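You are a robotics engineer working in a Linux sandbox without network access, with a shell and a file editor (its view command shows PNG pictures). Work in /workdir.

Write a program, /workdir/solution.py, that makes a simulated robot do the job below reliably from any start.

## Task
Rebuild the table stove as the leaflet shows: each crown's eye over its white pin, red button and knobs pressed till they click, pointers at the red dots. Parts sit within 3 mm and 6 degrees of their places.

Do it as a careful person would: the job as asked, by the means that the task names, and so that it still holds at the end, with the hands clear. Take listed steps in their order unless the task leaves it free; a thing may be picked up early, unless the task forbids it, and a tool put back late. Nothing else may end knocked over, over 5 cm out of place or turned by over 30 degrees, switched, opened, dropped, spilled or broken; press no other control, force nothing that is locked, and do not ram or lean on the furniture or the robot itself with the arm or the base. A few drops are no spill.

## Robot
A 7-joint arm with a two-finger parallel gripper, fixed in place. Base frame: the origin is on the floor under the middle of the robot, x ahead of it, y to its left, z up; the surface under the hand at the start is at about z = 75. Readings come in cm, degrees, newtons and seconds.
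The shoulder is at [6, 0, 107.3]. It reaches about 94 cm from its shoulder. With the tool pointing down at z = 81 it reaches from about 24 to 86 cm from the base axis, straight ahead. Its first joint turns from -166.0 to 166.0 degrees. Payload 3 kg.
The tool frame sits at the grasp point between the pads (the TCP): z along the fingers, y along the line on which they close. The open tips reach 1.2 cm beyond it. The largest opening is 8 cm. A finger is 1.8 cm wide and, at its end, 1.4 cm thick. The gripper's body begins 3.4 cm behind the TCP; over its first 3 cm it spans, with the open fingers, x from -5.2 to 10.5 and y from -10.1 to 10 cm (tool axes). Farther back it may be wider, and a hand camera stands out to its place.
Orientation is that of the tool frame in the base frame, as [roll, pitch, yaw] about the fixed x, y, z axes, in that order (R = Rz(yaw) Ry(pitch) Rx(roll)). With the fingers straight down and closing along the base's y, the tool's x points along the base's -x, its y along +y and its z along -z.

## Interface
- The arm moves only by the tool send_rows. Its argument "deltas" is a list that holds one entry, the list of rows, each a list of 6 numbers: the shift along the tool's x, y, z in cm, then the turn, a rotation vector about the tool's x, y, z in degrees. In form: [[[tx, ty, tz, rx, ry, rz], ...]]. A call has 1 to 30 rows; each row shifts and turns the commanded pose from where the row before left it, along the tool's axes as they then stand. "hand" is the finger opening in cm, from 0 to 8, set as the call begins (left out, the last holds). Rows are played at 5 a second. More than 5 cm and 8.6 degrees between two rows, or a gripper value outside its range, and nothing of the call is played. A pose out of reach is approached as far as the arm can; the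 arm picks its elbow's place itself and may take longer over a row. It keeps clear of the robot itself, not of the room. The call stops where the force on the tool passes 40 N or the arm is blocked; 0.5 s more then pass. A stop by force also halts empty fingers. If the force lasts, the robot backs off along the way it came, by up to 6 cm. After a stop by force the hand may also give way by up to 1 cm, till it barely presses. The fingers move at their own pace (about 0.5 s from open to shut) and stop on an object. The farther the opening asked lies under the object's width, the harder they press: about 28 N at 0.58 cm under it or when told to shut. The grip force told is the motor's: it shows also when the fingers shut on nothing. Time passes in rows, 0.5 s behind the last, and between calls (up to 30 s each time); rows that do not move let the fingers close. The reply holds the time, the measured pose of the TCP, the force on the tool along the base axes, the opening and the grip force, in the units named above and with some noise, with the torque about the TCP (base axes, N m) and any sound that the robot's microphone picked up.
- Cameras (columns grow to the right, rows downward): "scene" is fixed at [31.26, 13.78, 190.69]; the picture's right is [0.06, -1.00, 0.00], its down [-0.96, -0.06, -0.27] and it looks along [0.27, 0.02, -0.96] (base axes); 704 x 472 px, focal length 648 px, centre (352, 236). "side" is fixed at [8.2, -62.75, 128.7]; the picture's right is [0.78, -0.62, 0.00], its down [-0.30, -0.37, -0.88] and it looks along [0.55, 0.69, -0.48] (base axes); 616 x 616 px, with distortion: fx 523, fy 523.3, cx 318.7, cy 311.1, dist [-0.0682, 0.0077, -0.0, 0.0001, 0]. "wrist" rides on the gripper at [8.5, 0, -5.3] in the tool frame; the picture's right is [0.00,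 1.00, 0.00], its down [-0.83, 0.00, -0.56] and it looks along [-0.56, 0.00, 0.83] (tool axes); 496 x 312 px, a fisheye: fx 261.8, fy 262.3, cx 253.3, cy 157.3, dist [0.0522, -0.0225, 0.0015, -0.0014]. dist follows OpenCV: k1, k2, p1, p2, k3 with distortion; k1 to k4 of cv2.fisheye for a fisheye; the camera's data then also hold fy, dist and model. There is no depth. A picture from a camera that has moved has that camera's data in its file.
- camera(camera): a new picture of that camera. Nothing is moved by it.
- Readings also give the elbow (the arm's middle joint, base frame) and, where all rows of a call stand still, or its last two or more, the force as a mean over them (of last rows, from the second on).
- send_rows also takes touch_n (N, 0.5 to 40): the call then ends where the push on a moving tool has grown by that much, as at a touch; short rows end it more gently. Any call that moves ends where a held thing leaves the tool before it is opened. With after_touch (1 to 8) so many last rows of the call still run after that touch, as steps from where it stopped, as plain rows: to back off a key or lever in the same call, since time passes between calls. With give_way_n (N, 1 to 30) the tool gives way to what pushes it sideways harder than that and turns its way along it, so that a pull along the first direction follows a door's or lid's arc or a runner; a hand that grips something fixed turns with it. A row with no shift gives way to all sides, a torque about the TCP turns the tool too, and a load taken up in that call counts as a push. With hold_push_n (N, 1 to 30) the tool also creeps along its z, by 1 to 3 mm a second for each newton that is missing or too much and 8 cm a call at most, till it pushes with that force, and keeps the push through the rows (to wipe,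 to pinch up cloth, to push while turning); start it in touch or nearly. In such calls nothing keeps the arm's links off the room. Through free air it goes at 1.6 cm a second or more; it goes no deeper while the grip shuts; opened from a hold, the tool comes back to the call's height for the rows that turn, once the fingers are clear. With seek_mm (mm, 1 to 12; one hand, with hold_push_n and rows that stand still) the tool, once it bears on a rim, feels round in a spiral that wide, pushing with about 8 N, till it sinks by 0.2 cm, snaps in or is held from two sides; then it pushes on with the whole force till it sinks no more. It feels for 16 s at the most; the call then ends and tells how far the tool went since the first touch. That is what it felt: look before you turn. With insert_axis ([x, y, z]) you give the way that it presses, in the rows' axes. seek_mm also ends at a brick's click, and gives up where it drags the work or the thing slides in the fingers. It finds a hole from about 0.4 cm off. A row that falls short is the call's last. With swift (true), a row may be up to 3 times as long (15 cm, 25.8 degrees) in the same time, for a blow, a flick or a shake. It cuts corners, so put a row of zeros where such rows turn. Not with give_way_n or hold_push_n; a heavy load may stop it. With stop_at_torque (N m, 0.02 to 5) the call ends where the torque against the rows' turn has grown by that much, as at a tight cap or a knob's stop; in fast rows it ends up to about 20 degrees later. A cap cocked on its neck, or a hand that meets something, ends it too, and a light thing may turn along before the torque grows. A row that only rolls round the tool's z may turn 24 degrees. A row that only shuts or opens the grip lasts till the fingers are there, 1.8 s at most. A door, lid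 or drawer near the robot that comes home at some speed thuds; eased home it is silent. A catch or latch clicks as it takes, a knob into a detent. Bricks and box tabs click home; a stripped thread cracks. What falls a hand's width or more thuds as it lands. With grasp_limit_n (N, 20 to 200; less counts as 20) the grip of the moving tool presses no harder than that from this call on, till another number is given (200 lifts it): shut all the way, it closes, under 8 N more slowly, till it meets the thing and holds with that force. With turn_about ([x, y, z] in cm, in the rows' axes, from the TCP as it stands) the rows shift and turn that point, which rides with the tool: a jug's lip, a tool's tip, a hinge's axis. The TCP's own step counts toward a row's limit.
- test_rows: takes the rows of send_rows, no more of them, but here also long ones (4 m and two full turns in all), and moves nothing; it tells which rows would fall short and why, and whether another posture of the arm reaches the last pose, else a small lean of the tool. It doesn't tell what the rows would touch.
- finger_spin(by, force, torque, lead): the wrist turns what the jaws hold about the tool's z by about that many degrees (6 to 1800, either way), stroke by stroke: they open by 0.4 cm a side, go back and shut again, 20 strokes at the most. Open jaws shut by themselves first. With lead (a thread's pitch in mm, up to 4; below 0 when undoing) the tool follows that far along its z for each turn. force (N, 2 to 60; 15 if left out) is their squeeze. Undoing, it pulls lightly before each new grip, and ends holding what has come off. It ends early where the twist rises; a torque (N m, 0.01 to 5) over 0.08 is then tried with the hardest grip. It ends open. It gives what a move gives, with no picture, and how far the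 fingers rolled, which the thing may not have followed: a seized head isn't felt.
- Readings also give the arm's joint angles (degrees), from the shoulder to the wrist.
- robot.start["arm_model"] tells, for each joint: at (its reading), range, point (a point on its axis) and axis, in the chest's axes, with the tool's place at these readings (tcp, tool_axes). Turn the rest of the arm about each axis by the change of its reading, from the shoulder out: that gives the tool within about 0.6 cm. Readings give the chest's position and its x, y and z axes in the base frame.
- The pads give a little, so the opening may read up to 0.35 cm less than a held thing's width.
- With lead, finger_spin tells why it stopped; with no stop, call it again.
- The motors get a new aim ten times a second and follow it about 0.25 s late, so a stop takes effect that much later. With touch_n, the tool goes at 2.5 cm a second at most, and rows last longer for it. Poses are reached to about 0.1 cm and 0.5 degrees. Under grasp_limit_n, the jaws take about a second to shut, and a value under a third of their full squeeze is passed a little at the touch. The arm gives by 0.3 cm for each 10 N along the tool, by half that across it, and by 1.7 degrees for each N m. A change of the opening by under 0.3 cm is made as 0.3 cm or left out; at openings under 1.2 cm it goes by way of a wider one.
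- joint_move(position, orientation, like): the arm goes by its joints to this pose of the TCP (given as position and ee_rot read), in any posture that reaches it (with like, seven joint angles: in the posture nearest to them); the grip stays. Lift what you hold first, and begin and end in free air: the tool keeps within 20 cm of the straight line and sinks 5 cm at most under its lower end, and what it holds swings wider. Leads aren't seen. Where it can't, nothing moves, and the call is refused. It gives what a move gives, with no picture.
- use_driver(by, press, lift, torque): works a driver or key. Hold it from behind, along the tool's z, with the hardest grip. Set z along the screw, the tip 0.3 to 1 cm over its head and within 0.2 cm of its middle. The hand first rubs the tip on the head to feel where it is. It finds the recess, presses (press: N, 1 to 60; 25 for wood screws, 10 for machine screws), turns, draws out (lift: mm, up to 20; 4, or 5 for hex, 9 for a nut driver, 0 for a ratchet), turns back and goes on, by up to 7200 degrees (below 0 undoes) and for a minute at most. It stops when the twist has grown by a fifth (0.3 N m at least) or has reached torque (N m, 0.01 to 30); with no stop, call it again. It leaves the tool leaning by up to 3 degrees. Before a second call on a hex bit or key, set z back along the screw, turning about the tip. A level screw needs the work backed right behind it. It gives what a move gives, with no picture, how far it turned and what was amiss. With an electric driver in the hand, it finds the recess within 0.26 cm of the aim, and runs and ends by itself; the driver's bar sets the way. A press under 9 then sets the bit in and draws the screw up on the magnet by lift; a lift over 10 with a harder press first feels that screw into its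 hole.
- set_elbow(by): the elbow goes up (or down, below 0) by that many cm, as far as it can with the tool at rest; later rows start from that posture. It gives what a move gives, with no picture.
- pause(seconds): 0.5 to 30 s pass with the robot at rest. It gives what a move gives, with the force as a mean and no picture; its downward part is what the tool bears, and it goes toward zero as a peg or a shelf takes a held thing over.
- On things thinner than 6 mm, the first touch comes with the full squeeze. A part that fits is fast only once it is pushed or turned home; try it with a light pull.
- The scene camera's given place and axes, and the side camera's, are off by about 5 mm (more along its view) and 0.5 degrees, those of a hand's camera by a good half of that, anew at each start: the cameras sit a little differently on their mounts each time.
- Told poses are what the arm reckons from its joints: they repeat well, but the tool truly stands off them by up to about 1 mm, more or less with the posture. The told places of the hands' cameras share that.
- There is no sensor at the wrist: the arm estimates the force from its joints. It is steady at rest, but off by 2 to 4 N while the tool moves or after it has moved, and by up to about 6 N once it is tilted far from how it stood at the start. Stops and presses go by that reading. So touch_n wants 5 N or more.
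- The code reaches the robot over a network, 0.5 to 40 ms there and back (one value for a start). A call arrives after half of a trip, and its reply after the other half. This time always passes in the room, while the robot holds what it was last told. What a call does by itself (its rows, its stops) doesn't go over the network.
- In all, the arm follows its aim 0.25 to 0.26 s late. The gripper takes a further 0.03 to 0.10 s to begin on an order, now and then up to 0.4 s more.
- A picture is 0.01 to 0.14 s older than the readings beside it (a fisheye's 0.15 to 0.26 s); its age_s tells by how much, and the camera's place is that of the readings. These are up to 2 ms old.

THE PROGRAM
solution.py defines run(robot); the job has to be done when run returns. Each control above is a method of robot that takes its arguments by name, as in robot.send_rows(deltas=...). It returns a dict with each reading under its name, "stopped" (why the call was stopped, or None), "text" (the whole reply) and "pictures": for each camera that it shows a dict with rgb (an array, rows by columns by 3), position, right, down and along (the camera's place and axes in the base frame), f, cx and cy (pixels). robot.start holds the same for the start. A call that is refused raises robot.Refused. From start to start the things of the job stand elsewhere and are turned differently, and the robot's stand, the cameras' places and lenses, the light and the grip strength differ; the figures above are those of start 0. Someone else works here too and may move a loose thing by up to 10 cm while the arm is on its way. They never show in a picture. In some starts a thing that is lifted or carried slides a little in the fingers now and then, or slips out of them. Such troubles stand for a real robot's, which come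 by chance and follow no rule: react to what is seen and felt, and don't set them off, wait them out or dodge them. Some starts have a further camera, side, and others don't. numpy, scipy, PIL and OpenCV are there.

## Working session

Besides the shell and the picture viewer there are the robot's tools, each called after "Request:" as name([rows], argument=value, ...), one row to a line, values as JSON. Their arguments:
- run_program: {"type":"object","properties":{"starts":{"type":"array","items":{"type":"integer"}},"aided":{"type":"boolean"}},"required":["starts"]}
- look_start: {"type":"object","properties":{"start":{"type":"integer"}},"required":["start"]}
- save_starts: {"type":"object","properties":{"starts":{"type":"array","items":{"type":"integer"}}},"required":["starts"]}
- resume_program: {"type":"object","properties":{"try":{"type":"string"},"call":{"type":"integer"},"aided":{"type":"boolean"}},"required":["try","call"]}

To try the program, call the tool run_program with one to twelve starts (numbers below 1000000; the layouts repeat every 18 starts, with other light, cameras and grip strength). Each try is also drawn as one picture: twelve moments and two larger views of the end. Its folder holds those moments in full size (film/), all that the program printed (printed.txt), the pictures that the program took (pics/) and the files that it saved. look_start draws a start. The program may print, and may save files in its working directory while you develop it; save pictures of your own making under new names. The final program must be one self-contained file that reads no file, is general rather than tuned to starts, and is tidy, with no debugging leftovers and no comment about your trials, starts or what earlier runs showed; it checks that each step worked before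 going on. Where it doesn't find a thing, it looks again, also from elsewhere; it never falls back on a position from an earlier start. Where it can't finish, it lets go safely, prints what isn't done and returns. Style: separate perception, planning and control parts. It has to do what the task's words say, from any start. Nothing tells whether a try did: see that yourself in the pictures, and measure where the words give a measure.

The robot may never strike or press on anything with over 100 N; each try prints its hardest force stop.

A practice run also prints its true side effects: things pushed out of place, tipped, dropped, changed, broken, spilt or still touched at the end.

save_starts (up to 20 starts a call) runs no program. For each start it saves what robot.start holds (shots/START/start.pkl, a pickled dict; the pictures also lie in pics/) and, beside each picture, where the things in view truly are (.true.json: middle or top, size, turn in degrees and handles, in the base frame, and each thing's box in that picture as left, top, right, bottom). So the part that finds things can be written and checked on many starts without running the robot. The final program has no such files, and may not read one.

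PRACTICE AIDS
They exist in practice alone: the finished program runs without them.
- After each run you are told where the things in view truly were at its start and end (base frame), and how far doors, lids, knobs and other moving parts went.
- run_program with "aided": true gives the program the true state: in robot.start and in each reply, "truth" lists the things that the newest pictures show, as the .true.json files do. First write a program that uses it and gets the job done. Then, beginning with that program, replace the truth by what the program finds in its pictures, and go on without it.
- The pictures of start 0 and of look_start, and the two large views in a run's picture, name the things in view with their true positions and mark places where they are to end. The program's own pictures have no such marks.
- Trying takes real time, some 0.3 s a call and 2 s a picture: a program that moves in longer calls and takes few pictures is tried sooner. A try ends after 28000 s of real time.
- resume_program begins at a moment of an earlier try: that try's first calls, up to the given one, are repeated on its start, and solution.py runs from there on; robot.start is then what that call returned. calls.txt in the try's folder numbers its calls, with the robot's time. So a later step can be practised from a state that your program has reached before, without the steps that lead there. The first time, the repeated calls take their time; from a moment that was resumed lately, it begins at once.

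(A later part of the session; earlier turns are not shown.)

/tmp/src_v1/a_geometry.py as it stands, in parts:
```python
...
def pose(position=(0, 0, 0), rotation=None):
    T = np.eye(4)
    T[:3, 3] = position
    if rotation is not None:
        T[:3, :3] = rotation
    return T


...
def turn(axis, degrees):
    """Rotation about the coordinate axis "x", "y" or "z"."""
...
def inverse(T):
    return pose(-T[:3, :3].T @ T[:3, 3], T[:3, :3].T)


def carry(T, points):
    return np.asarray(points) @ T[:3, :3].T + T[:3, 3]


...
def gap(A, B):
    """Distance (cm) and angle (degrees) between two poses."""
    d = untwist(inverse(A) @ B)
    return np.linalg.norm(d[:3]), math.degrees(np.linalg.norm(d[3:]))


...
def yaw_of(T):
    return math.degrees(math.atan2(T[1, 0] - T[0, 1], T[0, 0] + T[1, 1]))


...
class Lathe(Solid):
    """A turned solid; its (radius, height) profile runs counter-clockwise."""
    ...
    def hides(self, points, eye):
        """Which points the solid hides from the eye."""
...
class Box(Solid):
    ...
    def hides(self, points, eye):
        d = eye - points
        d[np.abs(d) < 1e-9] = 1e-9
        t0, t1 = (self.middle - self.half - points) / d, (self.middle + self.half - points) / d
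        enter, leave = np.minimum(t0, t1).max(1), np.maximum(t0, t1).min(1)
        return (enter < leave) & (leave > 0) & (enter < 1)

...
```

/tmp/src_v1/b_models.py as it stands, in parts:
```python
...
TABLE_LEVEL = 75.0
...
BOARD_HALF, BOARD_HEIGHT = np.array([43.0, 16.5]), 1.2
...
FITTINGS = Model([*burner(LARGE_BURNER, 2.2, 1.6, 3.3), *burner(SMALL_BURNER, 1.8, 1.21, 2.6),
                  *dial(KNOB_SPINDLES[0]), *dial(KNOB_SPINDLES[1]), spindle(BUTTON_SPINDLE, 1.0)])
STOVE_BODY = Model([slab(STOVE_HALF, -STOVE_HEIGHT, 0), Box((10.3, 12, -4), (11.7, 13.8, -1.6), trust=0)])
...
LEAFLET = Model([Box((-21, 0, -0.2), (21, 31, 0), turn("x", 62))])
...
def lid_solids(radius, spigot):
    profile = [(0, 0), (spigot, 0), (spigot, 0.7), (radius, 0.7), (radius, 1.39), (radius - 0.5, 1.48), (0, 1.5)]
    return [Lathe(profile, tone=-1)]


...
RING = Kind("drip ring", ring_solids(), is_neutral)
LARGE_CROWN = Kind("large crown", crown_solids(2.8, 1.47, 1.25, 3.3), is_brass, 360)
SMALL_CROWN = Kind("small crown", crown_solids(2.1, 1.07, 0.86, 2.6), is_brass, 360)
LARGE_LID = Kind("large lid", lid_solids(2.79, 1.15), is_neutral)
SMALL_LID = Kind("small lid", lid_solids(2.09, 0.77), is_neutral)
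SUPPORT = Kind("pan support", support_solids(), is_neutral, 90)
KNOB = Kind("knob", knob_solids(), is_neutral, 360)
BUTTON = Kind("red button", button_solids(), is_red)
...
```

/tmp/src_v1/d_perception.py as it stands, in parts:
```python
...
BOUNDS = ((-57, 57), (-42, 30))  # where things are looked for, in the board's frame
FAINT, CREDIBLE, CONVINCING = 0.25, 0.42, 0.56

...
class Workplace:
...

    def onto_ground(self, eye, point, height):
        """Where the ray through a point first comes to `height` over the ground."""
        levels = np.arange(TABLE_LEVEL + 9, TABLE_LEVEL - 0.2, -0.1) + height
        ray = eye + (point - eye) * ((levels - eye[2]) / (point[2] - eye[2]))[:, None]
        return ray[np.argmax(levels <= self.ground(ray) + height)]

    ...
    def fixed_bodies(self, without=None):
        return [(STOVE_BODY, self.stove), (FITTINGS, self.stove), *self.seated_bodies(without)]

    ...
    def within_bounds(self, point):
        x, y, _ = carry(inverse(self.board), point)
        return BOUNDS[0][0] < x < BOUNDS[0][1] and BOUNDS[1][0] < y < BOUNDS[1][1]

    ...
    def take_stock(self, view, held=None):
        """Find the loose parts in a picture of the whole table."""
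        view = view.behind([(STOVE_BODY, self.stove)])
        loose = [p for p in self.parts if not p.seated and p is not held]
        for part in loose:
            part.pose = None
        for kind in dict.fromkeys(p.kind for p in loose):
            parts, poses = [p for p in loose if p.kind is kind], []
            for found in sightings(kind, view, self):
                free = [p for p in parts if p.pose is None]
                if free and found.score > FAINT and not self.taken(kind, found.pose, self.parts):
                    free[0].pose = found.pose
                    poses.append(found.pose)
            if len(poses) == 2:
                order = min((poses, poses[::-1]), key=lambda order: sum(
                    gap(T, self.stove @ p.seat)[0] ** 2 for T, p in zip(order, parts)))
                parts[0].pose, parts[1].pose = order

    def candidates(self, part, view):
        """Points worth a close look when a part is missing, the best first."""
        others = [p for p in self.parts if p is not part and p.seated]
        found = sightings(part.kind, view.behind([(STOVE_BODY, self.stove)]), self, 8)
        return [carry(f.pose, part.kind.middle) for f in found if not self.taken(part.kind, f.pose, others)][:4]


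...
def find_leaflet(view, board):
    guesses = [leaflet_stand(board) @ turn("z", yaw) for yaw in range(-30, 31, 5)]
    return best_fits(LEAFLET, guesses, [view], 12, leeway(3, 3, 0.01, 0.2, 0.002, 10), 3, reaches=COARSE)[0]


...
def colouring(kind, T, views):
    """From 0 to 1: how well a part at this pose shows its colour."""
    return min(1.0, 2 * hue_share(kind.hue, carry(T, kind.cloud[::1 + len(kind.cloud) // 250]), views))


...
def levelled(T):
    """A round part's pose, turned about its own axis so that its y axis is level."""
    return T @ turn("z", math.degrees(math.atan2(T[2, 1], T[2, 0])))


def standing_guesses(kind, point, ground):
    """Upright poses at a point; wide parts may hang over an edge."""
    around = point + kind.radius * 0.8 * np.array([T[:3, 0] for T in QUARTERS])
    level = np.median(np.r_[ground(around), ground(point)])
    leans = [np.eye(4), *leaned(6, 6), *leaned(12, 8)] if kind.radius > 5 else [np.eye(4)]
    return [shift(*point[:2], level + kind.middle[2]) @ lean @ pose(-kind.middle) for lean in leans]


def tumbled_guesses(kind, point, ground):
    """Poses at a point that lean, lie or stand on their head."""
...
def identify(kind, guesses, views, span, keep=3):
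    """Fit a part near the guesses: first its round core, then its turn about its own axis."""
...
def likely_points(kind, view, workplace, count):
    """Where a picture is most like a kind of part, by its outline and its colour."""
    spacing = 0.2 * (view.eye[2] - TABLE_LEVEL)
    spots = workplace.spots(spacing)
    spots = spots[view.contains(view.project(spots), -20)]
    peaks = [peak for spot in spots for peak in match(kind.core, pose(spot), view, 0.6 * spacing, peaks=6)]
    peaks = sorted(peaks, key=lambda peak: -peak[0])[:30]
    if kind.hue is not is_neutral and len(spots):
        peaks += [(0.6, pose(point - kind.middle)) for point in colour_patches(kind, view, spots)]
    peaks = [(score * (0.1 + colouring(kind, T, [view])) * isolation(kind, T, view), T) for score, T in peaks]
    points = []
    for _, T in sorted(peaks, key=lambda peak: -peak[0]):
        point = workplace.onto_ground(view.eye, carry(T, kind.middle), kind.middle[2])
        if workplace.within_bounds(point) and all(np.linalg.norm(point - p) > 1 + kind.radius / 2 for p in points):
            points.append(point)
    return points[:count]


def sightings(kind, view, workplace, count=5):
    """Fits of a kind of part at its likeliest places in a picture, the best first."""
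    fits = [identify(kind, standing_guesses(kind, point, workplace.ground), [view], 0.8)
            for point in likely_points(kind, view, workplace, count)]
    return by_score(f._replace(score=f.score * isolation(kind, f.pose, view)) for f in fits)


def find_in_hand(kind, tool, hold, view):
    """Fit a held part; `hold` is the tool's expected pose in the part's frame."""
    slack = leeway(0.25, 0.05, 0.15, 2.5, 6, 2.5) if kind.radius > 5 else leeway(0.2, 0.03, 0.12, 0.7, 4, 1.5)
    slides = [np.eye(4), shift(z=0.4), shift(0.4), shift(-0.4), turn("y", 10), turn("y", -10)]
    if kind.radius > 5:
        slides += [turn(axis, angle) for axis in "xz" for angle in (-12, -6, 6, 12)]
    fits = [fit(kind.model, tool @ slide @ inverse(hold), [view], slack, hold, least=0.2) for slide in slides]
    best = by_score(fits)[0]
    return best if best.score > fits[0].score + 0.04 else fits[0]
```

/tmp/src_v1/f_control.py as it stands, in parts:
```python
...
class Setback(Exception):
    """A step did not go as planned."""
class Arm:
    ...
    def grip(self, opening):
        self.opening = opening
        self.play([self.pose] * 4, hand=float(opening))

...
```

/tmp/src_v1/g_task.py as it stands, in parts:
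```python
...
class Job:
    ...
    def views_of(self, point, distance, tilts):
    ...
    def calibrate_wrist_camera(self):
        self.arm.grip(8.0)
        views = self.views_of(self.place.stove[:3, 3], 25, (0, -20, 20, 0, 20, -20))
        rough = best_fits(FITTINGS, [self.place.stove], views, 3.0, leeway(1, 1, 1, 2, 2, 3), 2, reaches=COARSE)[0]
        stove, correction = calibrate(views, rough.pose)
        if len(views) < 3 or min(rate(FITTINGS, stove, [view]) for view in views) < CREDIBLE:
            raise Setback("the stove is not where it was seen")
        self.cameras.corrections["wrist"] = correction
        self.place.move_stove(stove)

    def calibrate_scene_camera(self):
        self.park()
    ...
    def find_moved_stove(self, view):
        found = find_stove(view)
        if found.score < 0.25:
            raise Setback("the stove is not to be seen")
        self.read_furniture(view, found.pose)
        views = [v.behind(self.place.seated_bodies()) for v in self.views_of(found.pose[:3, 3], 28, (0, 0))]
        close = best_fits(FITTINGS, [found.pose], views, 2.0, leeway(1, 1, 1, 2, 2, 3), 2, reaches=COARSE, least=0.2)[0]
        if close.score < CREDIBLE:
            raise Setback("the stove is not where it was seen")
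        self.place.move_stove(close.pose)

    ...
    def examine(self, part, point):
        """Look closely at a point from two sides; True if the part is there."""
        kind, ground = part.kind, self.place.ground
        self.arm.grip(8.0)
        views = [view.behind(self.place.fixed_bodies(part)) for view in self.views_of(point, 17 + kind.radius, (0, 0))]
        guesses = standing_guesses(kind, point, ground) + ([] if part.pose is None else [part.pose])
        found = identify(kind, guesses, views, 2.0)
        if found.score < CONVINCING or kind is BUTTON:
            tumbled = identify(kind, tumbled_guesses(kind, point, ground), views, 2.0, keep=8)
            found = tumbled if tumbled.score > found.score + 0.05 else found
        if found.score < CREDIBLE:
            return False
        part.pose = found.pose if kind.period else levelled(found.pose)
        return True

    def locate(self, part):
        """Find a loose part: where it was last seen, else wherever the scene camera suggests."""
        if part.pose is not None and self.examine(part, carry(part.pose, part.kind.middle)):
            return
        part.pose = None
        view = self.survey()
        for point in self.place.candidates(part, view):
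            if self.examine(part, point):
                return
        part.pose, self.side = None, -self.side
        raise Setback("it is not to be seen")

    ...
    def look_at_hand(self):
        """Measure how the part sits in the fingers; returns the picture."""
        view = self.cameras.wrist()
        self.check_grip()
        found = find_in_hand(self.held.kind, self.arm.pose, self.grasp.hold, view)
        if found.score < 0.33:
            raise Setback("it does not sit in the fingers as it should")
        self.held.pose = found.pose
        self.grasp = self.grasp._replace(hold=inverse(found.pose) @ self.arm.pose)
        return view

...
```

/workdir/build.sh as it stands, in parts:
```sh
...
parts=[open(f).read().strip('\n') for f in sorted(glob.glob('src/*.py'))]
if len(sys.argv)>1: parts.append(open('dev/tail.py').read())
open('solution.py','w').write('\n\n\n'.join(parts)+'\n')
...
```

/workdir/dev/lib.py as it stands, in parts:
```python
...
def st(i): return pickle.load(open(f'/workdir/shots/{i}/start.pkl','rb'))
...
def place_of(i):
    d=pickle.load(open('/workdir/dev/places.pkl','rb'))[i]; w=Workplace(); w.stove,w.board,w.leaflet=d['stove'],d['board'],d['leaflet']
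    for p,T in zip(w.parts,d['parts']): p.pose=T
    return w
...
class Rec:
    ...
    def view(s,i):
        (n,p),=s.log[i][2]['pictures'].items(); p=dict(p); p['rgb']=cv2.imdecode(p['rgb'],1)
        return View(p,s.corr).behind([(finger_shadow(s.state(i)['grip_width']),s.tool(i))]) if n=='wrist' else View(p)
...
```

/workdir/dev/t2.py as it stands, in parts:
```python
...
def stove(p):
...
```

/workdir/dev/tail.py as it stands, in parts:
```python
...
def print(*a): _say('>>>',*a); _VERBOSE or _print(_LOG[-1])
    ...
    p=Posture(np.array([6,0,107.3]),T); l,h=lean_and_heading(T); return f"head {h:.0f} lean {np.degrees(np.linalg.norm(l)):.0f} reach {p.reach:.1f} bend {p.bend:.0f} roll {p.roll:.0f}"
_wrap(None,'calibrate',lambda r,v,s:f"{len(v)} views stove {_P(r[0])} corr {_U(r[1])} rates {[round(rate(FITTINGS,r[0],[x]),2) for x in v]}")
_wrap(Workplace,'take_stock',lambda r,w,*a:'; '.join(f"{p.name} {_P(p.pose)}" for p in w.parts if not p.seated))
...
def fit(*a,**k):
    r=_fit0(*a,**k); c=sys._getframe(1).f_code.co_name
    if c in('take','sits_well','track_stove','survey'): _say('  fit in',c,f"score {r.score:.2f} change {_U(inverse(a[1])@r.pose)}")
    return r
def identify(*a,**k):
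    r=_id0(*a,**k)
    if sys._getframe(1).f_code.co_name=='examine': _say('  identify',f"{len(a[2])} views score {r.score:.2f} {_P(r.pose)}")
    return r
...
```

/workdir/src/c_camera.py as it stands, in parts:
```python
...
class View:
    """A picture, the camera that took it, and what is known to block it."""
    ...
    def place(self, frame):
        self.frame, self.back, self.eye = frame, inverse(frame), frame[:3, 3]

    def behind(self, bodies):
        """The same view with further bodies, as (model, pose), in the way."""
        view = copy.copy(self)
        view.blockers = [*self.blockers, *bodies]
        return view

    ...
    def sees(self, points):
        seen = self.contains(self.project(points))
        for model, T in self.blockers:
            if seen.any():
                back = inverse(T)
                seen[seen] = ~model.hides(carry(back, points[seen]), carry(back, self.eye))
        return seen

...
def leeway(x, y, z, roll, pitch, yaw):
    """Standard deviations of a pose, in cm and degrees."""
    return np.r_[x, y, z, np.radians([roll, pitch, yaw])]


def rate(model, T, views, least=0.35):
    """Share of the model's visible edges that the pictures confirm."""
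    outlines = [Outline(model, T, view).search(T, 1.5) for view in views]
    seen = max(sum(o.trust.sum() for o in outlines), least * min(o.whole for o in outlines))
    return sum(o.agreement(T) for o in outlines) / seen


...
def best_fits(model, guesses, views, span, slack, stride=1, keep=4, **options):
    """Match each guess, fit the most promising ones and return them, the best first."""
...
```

View /workdir/v/a.png

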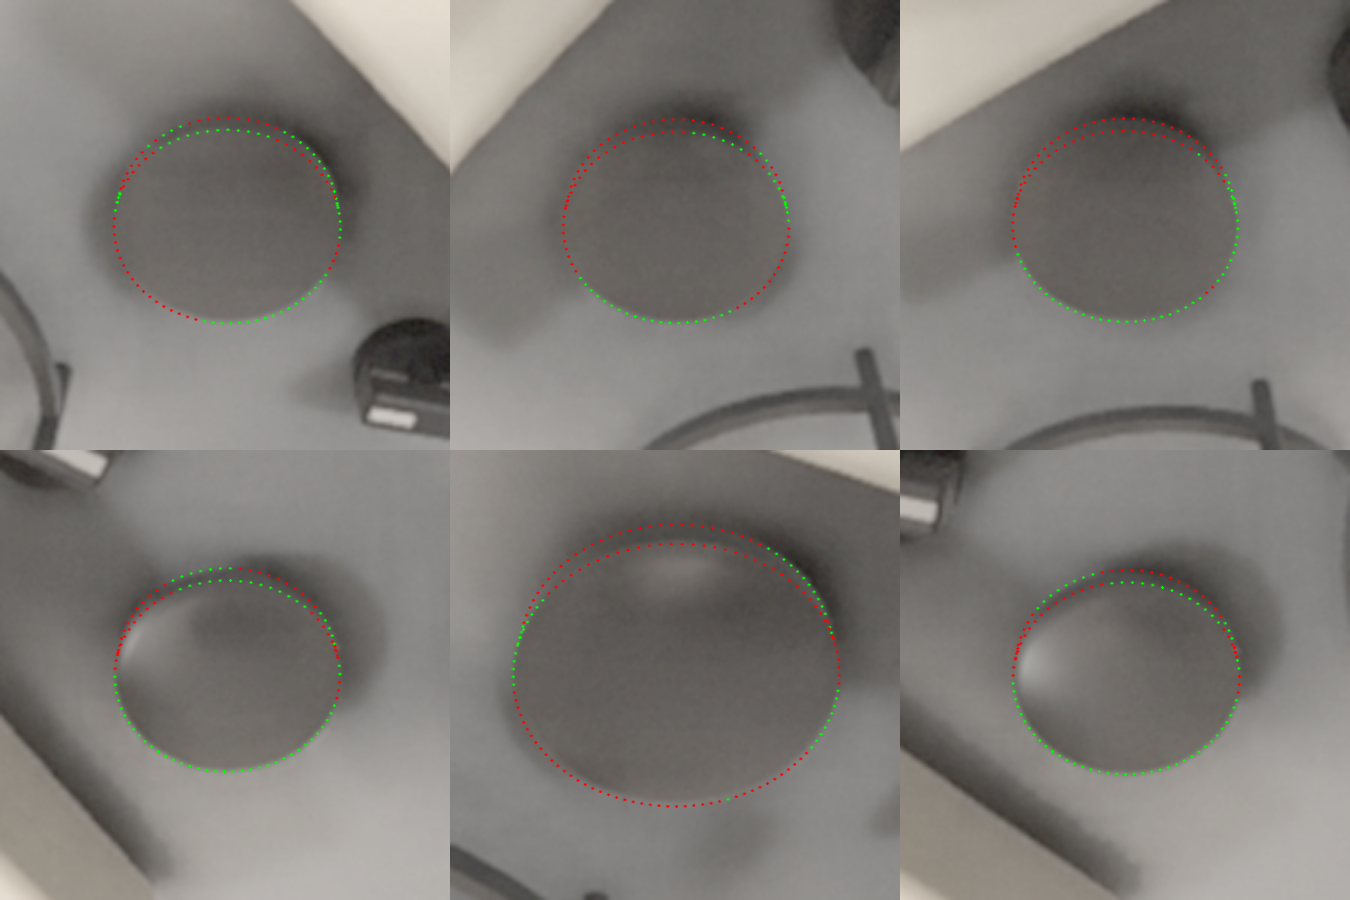

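```bash
cd /workdir; export OMP_NUM_THREADS=1 OPENBLAS_NUM_THREADS=1
python - <<'E'
s=open('src/b_models.py').read()
s=s.replace('''(radius - 0.5, 1.48), (0, 1.5)]
    return [Lathe(profile, tone=-1)]''','''(radius - 0.5, 1.48), (0, 1.5)]
    return [Lathe(profile)]''')
open('src/b_models.py','w').write(s)
s=open('src/d_perception.py').read()
s=s.replace("FAINT, CREDIBLE, CONVINCING = 0.25, 0.42, 0.56","FAINT, CREDIBLE, CONVINCING = 0.23, 0.42, 0.56\nMOST_DISTINCT_FIRST = (SUPPORT, RING, LARGE_CROWN, SMALL_CROWN, BUTTON, KNOB, LARGE_LID, SMALL_LID)")
s=s.replace('''    def onto_ground(self''','''    def flat_on_ground(self, T):
        """The pose nearest to T that stands flat on the surface under it."""
        level = self.ground(T[:3, 3])
        slope = self.stove if level > TABLE_LEVEL + 2 * BOARD_HEIGHT else np.eye(4)
        return pose((*T[:2, 3], level), slope[:3, :3]) @ turn("z", yaw_of(inverse(slope) @ T))

    def onto_ground(self''')
s=s.replace('''        view = view.behind([(STOVE_BODY, self.stove)])
        loose = [p''','''        loose = [p''').replace("for kind in dict.fromkeys(p.kind for p in loose):\n            parts, poses = [p for p in loose if p.kind is kind], []\n            for found in sightings(kind, view, self):","for kind in MOST_DISTINCT_FIRST:\n            parts, poses = [p for p in loose if p.kind is kind], []\n            for found in sightings(kind, view, self) if parts else []:")
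s=s.replace("found = sightings(part.kind, view.behind([(STOVE_BODY, self.stove)]), self, 8)","found = sightings(part.kind, view, self, 8)")
s=s.replace('''        if workplace.within_bounds(point) and all(np.linalg.norm(point - p) > 1 + kind.radius / 2 for p in points):
            points.append(point)''','''        if (workplace.within_bounds(point) and not LEAFLET.hides(*np.split(carry(inverse(workplace.leaflet), [point, view.eye]), 2)[:1], carry(inverse(workplace.leaflet), view.eye))[0]
                and all(np.linalg.norm(point - p) > 1 + kind.radius / 2 for p in points)):
            points.append(point)''')
i=s.index("        if (workplace.within_bounds(point) and not LEAFLET"); j=s.index("            points.append(point)\n    return points[:count]")
s=s[:i]+'''        if (workplace.within_bounds(point) and view.behind([(LEAFLET, workplace.leaflet)]).sees(point[None])[0]
                and all(np.linalg.norm(point - p) > 1 + kind.radius / 2 for p in points)):
'''+s[j:]
s=s.replace('''    fits = [identify(kind, standing_guesses(kind, point, workplace.ground), [view], 0.8)''','''    view = view.behind([(STOVE_BODY, workplace.stove)])
    fits = [identify(kind, standing_guesses(kind, point, workplace.ground), [view], 0.8)''')
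s=s.replace('''def find_in_hand(''','''def find_near(part, point, views, workplace):
    """Fit a loose part to close views of a point: flat on the ground if they allow it, else as it lies."""
    kind, ground = part.kind, workplace.ground
    guesses = standing_guesses(kind, point, ground) + ([] if part.pose is None else [part.pose])
    found = identify(kind, guesses, views, 2.0)
    flat = fit(kind.model, workplace.flat_on_ground(found.pose), views, leeway(0.5, 0.5, 0.08, 0.2, 0.2, 4))
    if flat.score * colouring(kind, flat.pose, views) > 0.92 * found.score:
        found = found._replace(pose=flat.pose)
    if found.score < CONVINCING or kind is BUTTON:
        tumbled = identify(kind, tumbled_guesses(kind, point, ground), views, 2.0, keep=8)
        if tumbled.score > max(found.score + 0.07, CREDIBLE):
            found = tumbled
    return found if kind.period else found._replace(pose=levelled(found.pose))


def find_in_hand(''')
open('src/d_perception.py','w').write(s)
s=open('src/g_task.py').read()
i=s.index("        kind, ground = part.kind, self.place.ground\n        self.arm.grip(8.0)"); j=s.index("    def locate(")
s=s[:i]+'''        self.arm.grip(8.0)
        views = self.views_of(point, 17 + part.kind.radius, (0, 0))
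        found = find_near(part, point, [view.behind(self.place.fixed_bodies(part)) for view in views], self.place)
        expected = part.pose is not None and gap(found.pose, part.pose)[0] < 0.7
        if found.score < (FAINT if expected else CREDIBLE):
            return False
        part.pose = found.pose
        return True

'''+s[j:]
s=s.replace('''        if found.score < CREDIBLE:
            raise Setback("it is no longer where it was")
        part.pose = found.pose
''','''        if found.score < FAINT:
            raise Setback("it is no longer where it was")
        part.pose = found.pose
''')
s=s.replace("if found.score < 0.33:","if found.score < FAINT:").replace("if found.score < 0.25:","if found.score < FAINT:")
open('src/g_task.py','w').write(s)
s=open('dev/tail.py').read()
s=s.replace("=='examine': _say","=='find_near': _say").replace("in('take',","in('find_near','take',").replace("round(rate(FITTINGS,r[0],[x]),2)","round(float(rate(FITTINGS,r[0],[x])),2)")
open('dev/tail.py','w').write(s)
E
cat > dev/p3.py <<'E'
exec(open('/workdir/dev/lib.py').read())
for i in map(int,sys.argv[1:]):
    w=place_of(i); true=[p.pose for p in w.parts]; v=View(st(i)['pictures']['scene'])
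    seen=best_fits(FITTINGS,[w.stove],[v],3.5,leeway(2,2,1.5,.01,.01,1))[0]; v.place(w.stove@inverse(seen.pose)@v.frame)
    w.leaflet=find_leaflet(v,w.board).pose
    out=[]
    for k in MOST_DISTINCT_FIRST:
        s=k.name+': '
        for f in sightings(k,v,w)[:4]:
            d=[np.linalg.norm((carry(T,p.kind.middle)-carry(f.pose,k.middle))[:2]) for T,p in zip(true,w.parts)]; j=np.argmin(d)
            tag='+' if d[j]<1.5 and w.parts[j].kind is k else w.parts[j].kind.name.split()[-1] if d[j]<1.5 else '-'
            if f.score>.3 or tag=='+': s+=f'{f.score:.2f}{tag} '
        out.append(s)
    print(i,'| '.join(out),flush=True)
E
(python dev/p3.py 0 1 2 3 4 5 6 7 8 > /tmp/a.txt 2>&1 &  python dev/p3.py 9 10 11 12 13 14 15 16 17 > /tmp/b.txt 2>&1; wait); cat /tmp/a.txt /tmp/b.txt; ./build.sh dev
```

```text
0 pan support: 0.82+ 0.81+ | drip ring: 0.79+ 0.38+ | large crown: 0.67+ | small crown: 0.79+ | red button: 0.61+ | knob: 0.73+ 0.68+ 0.49- 0.34lid | large lid: 0.98+ 0.49- 0.44- 0.42lid | small lid: 0.96+ 0.51knob 0.50knob 0.45- 
1 pan support: 0.82+ 0.68+ 0.45- | drip ring: 0.81+ 0.77+ 0.45- 0.44- | large crown: 0.68+ | small crown: 0.71+ | red button: 0.70+ | knob: 0.77+ 0.71+ | large lid: 0.98+ 0.41lid 0.34crown 0.34- | small lid: 0.98+ 0.53knob 0.49knob 0.39lid 
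2 pan support: 0.81+ 0.68+ 0.52- | drip ring: 0.94+ 0.74+ 0.41- 0.38- | large crown: 0.67+ | small crown: 0.77+ | red button: 0.87+ | knob: 0.68+ 0.68+ 0.34lid | large lid: 0.95+ 0.47lid 0.38- 0.35crown | small lid: 0.95+ 0.47knob 0.45lid 0.42knob 
3 pan support: 0.85+ 0.85+ | drip ring: 0.83+ 0.81+ 0.52- 0.38- | large crown: 0.72+ | small crown: 0.72+ 0.30crown | red button: | knob: 0.71+ 0.44- 0.38- 0.30- | large lid: 0.97+ 0.84- 0.45lid 0.34- | small lid: 0.96+ 0.55knob 0.46- 0.37- 
4 pan support: 0.86+ 0.84+ | drip ring: 0.93+ 0.40+ 0.40- | large crown: 0.70+ 0.64crown | small crown: 0.69+ | red button: 0.37+ | knob: 0.70+ 0.68+ | large lid: 0.97+ 0.48lid 0.44- 0.44- | small lid: 0.95+ 0.51knob 0.43- 0.42lid 
5 pan support: 0.84+ 0.78+ 0.31- | drip ring: 0.92+ 0.76+ 0.38- 0.30- | large crown: 0.73+ | small crown: 0.66+ | red button: | knob: 0.71+ 0.66+ 0.33- 0.32- | large lid: 0.95+ 0.47- 0.40crown 0.35lid | small lid: 0.93+ 0.50knob 0.49- 0.41- 
6 pan support: 0.83+ 0.82+ | drip ring: 0.74+ 0.68+ 0.59- 0.34- | large crown: 0.66+ | small crown: 0.66+ | red button: 0.56+ | knob: 0.65+ 0.34lid | large lid: 0.95+ 0.47crown 0.41lid 0.39- | small lid: 0.94+ 0.49lid 0.48- 0.40- 
7 pan support: 0.82+ 0.61+ | drip ring: 0.89+ 0.74+ 0.42- 0.33- | large crown: 0.66+ | small crown: 0.75+ 0.30crown | red button: 0.36+ | knob: 0.68+ 0.66+ 0.33lid | large lid: 0.97+ 0.42- 0.38- 0.37lid | small lid: 0.98+ 0.45lid 0.43knob 0.41knob 
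8 pan support: 0.82+ 0.78+ 0.32- | drip ring: 0.71+ 0.70+ 0.39- 0.38- | large crown: 0.66+ | small crown: 0.81+ | red button: 0.58+ | knob: 0.66+ 0.66+ 0.34- 0.33- | large lid: 0.90+ 0.66- 0.44lid 0.40- | small lid: 0.90+ 0.52knob 0.46- 0.43knob 
9 pan support: 0.79+ | drip ring: 0.80+ 0.79+ 0.30- 0.30- | large crown: 0.83+ | small crown: 0.82+ 0.54crown | red button: 0.85+ | knob: 0.79+ 0.72+ 0.47- 0.33lid | large lid: 0.92+ 0.47lid 0.34ring 0.33- | small lid: 0.96+ 0.59- 0.42knob 0.38knob 
10 pan support: 0.83+ 0.82+ | drip ring: 0.92+ 0.72+ 0.33- 0.30- | large crown: 0.68+ 0.39crown | small crown: 0.69+ | red button: 0.49+ | knob: 0.71+ 0.66+ | large lid: 0.96+ 0.52lid 0.36- 0.35crown | small lid: 0.94+ 0.56knob 0.48knob 0.47lid 
11 pan support: 0.85+ 0.80+ 0.43- | drip ring: 0.93+ 0.81+ 0.48- 0.33- | large crown: 0.69+ 0.39crown | small crown: 0.69+ 0.32crown | red button: 0.19+ | knob: 0.75+ 0.43- 0.35lid 0.31- | large lid: 0.99+ 0.54- 0.50- 0.39crown | small lid: 0.97+ 0.58knob 0.43lid 0.41- 
12 pan support: 0.83+ 0.82+ | drip ring: 0.89+ 0.75+ 0.31support | large crown: 0.66+ 0.56crown | small crown: 0.70+ | red button: 0.60+ | knob: 0.67+ 0.65+ 0.38- | large lid: 0.94+ 0.44crown 0.40lid | small lid: 0.94+ 0.47knob 0.40lid 0.38- 
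13 pan support: 0.86+ 0.85+ | drip ring: 0.95+ 0.79+ 0.30- 0.30- | large crown: 0.70+ 0.39crown | small crown: 0.69+ 0.31crown | red button: 0.56+ | knob: 0.75+ 0.71+ | large lid: 0.95+ 0.47lid 0.38- 0.36- | small lid: 0.94+ 0.51knob 0.48knob 0.39- 
14 pan support: 0.86+ 0.86+ 0.43- | drip ring: 0.96+ 0.78+ 0.47- | large crown: 0.68+ 0.38crown | small crown: 0.69+ 0.33crown | red button: 0.58+ | knob: 0.72+ 0.71+ 0.42- 0.35lid | large lid: 0.97+ 0.69- 0.40- 0.36lid | small lid: 0.95+ 0.52knob 0.50knob 0.43lid 
15 pan support: 0.84+ 0.81+ | drip ring: 0.85+ 0.74+ 0.35- 0.32- | large crown: 0.74+ | small crown: 0.72+ 0.31crown | red button: | knob: 0.66+ 0.58+ 0.35lid | large lid: 0.96+ 0.53crown 0.45- 0.44lid | small lid: 0.94+ 0.56- 0.46knob 0.43lid 
16 pan support: 0.80+ 0.79+ | drip ring: 0.92+ 0.75+ 0.41- | large crown: 0.57+ 0.31crown | small crown: 0.66+ 0.30crown | red button: 0.85+ | knob: 0.74+ 0.67+ 0.35- | large lid: 0.98+ 0.49crown 0.40- 0.37lid | small lid: 0.97+ 0.46- 0.46knob 0.45knob 
17 pan support: 0.85+ 0.83+ | drip ring: 0.88+ 0.78+ 0.37- 0.31lid | large crown: 0.71+ 0.62crown | small crown: 0.72+ | red button: 0.48+ | knob: 0.68+ 0.67+ | large lid: 0.94+ 0.44lid 0.38crown 0.38- | small lid: 0.94+ 0.46knob 0.44knob 0.42- 
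import 0.5
```

Request:
run_program(starts=[13,2], aided=true)

```text
start 13: the program ran to its end; ended at 609 s after 474 calls; force stops 0; side effects: none; picture: runs/010_start13/film.png
truly, at the start (base frame, cm): cream table stove middle [62.7, 21.0, 80.0], turned -90.0 degrees; steel drip ring middle [56.5, 56.0, 76.9], turned -90.0 degrees; large brass crown middle [77.4, 44.4, 77.2], turned -115.0 degrees; large black burner lid middle [68.2, 44.6, 76.9], turned -90.0 degrees; round pan support middle [73.5, 56.2, 78.5], turned -100.0 degrees; steel drip ring middle [49.3, -15.8, 76.9], turned 135.0 degrees; small brass crown middle [77.4, -2.4, 77.2], turned -65.0 degrees; small black burner lid middle [68.2, -2.6, 76.9], turned -90.0 degrees; round pan support middle [73.5, -14.2, 78.5], turned -80.0 degrees; black stove knob middle [60.5, 44.6, 77.4], turned -60.0 degrees; black stove knob middle [60.9, -10.5, 77.4], turned 104.0 degrees; red spark button middle [46.4, -4.1, 75.9], turned 68.0 degrees; grey stove board middle [65.7, 21.0, 75.6], turned -90.0 degrees
truly, at the end (base frame, cm): cream table stove middle [62.7, 21.0, 80.0], turned -90.0 degrees; steel drip ring middle [65.0, 29.8, 82.4], turned -160.0 degrees; large brass crown middle [65.6, 29.8, 83.2], turned -91.0 degrees; large black burner lid middle [65.2, 29.9, 84.3], turned 4.0 degrees; round pan support middle [65.1, 29.7, 84.0], turned 0.0 degrees; steel drip ring middle [65.2, 12.1, 82.4], turned -144.0 degrees; small brass crown middle [65.6, 12.2, 83.2], turned -89.0 degrees; small black burner lid middle [65.0, 12.1, 84.3], turned -142.0 degrees; round pan support middle [65.2, 12.2, 84.0], turned 90.0 degrees; black stove knob middle [53.4,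 29.8, 83.0], turned -90.0 degrees; black stove knob middle [53.4, 12.2, 83.0], turned -89.0 degrees; red spark button middle [53.4, 21.0, 82.6], turned 54.0 degrees
#474 t609 >>> The stove is rebuilt.

start 2: the program ran to its end; ended at 828 s after 614 calls; force stops 0; side effects: stove knob small on the floor; linen napkin was pushed out of place; picture: runs/010_start2/film.png
truly, at the start (base frame, cm): cream table stove middle [67.7, 16.0, 80.0], turned -90.0 degrees; steel drip ring middle [61.5, 51.0, 76.9], turned -90.0 degrees; large brass crown middle [82.4, 39.4, 77.2], turned -115.0 degrees; large black burner lid middle [73.2, 39.6, 76.9], turned -90.0 degrees; round pan support middle [78.5, 51.2, 78.5], turned -100.0 degrees; steel drip ring middle [52.6, -18.4, 76.7], turned 143.0 degrees; small brass crown middle [81.7, -9.8, 77.2], turned 61.0 degrees; small black burner lid middle [73.2, -7.6, 76.9], turned -90.0 degrees; round pan support middle [83.8, -24.5, 78.0], turned 14.0 degrees; black stove knob middle [65.5, 39.6, 77.4], turned -60.0 degrees; black stove knob middle [65.5, -7.6, 77.4], turned -120.0 degrees; red spark button middle [63.9, -12.5, 77.1], turned 161.0 degrees
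truly, at the end (base frame, cm): cream table stove middle [67.7, 16.0, 80.0], turned -90.0 degrees; steel drip ring middle [70.1, 24.7, 82.4], turned -168.0 degrees; large brass crown middle [70.7, 24.8, 83.2], turned -89.0 degrees; large black burner lid middle [70.1, 24.9, 84.3], turned -43.0 degrees; round pan support middle [70.0, 24.8, 84.0], turned 0.0 degrees; steel drip ring middle [70.2, 7.4, 82.4], turned 112.0 degrees; small brass crown middle [70.7, 7.2, 83.2], turned -90.0 degrees; small black burner lid middle [70.2, 7.2, 84.3], turned 5.0 degrees; round pan support middle [70.2, 7.1, 84.4], turned -180.0 degrees; black stove knob middle [58.4, 24.8, 83.0], turned -90.0 degrees; black stove knob middle [17.1, -37.6, 1.2], turned 115.0 degrees; red spark button middle [61.5, -3.1, 77.1], turned 143.0 degrees
#123 t177 >>> The large crown: the arm was stopped (stopped in row 4: the held thing left the tool; the commanded pose is now the measured one).
#435 t598 >>> The right pan support: it does not go into its seat.
#591 t796 >>> The right knob: the arm was stopped (stopped in row 22: the held thing left the tool; the commanded pose is now the measured one).
#596 t804 >>> The right knob: no viewpoint is in reach.
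#599 t808 >>> The right knob: no viewpoint is in reach.
#602 t812 >>> The right knob: no viewpoint is in reach.
#605 t816 >>> The right knob: no viewpoint is in reach.
#608 t820 >>> The right knob: no viewpoint is in reach.
#611 t824 >>> The right knob: no viewpoint is in reach.
#614 t828 >>> Not done: right knob, red button.
```

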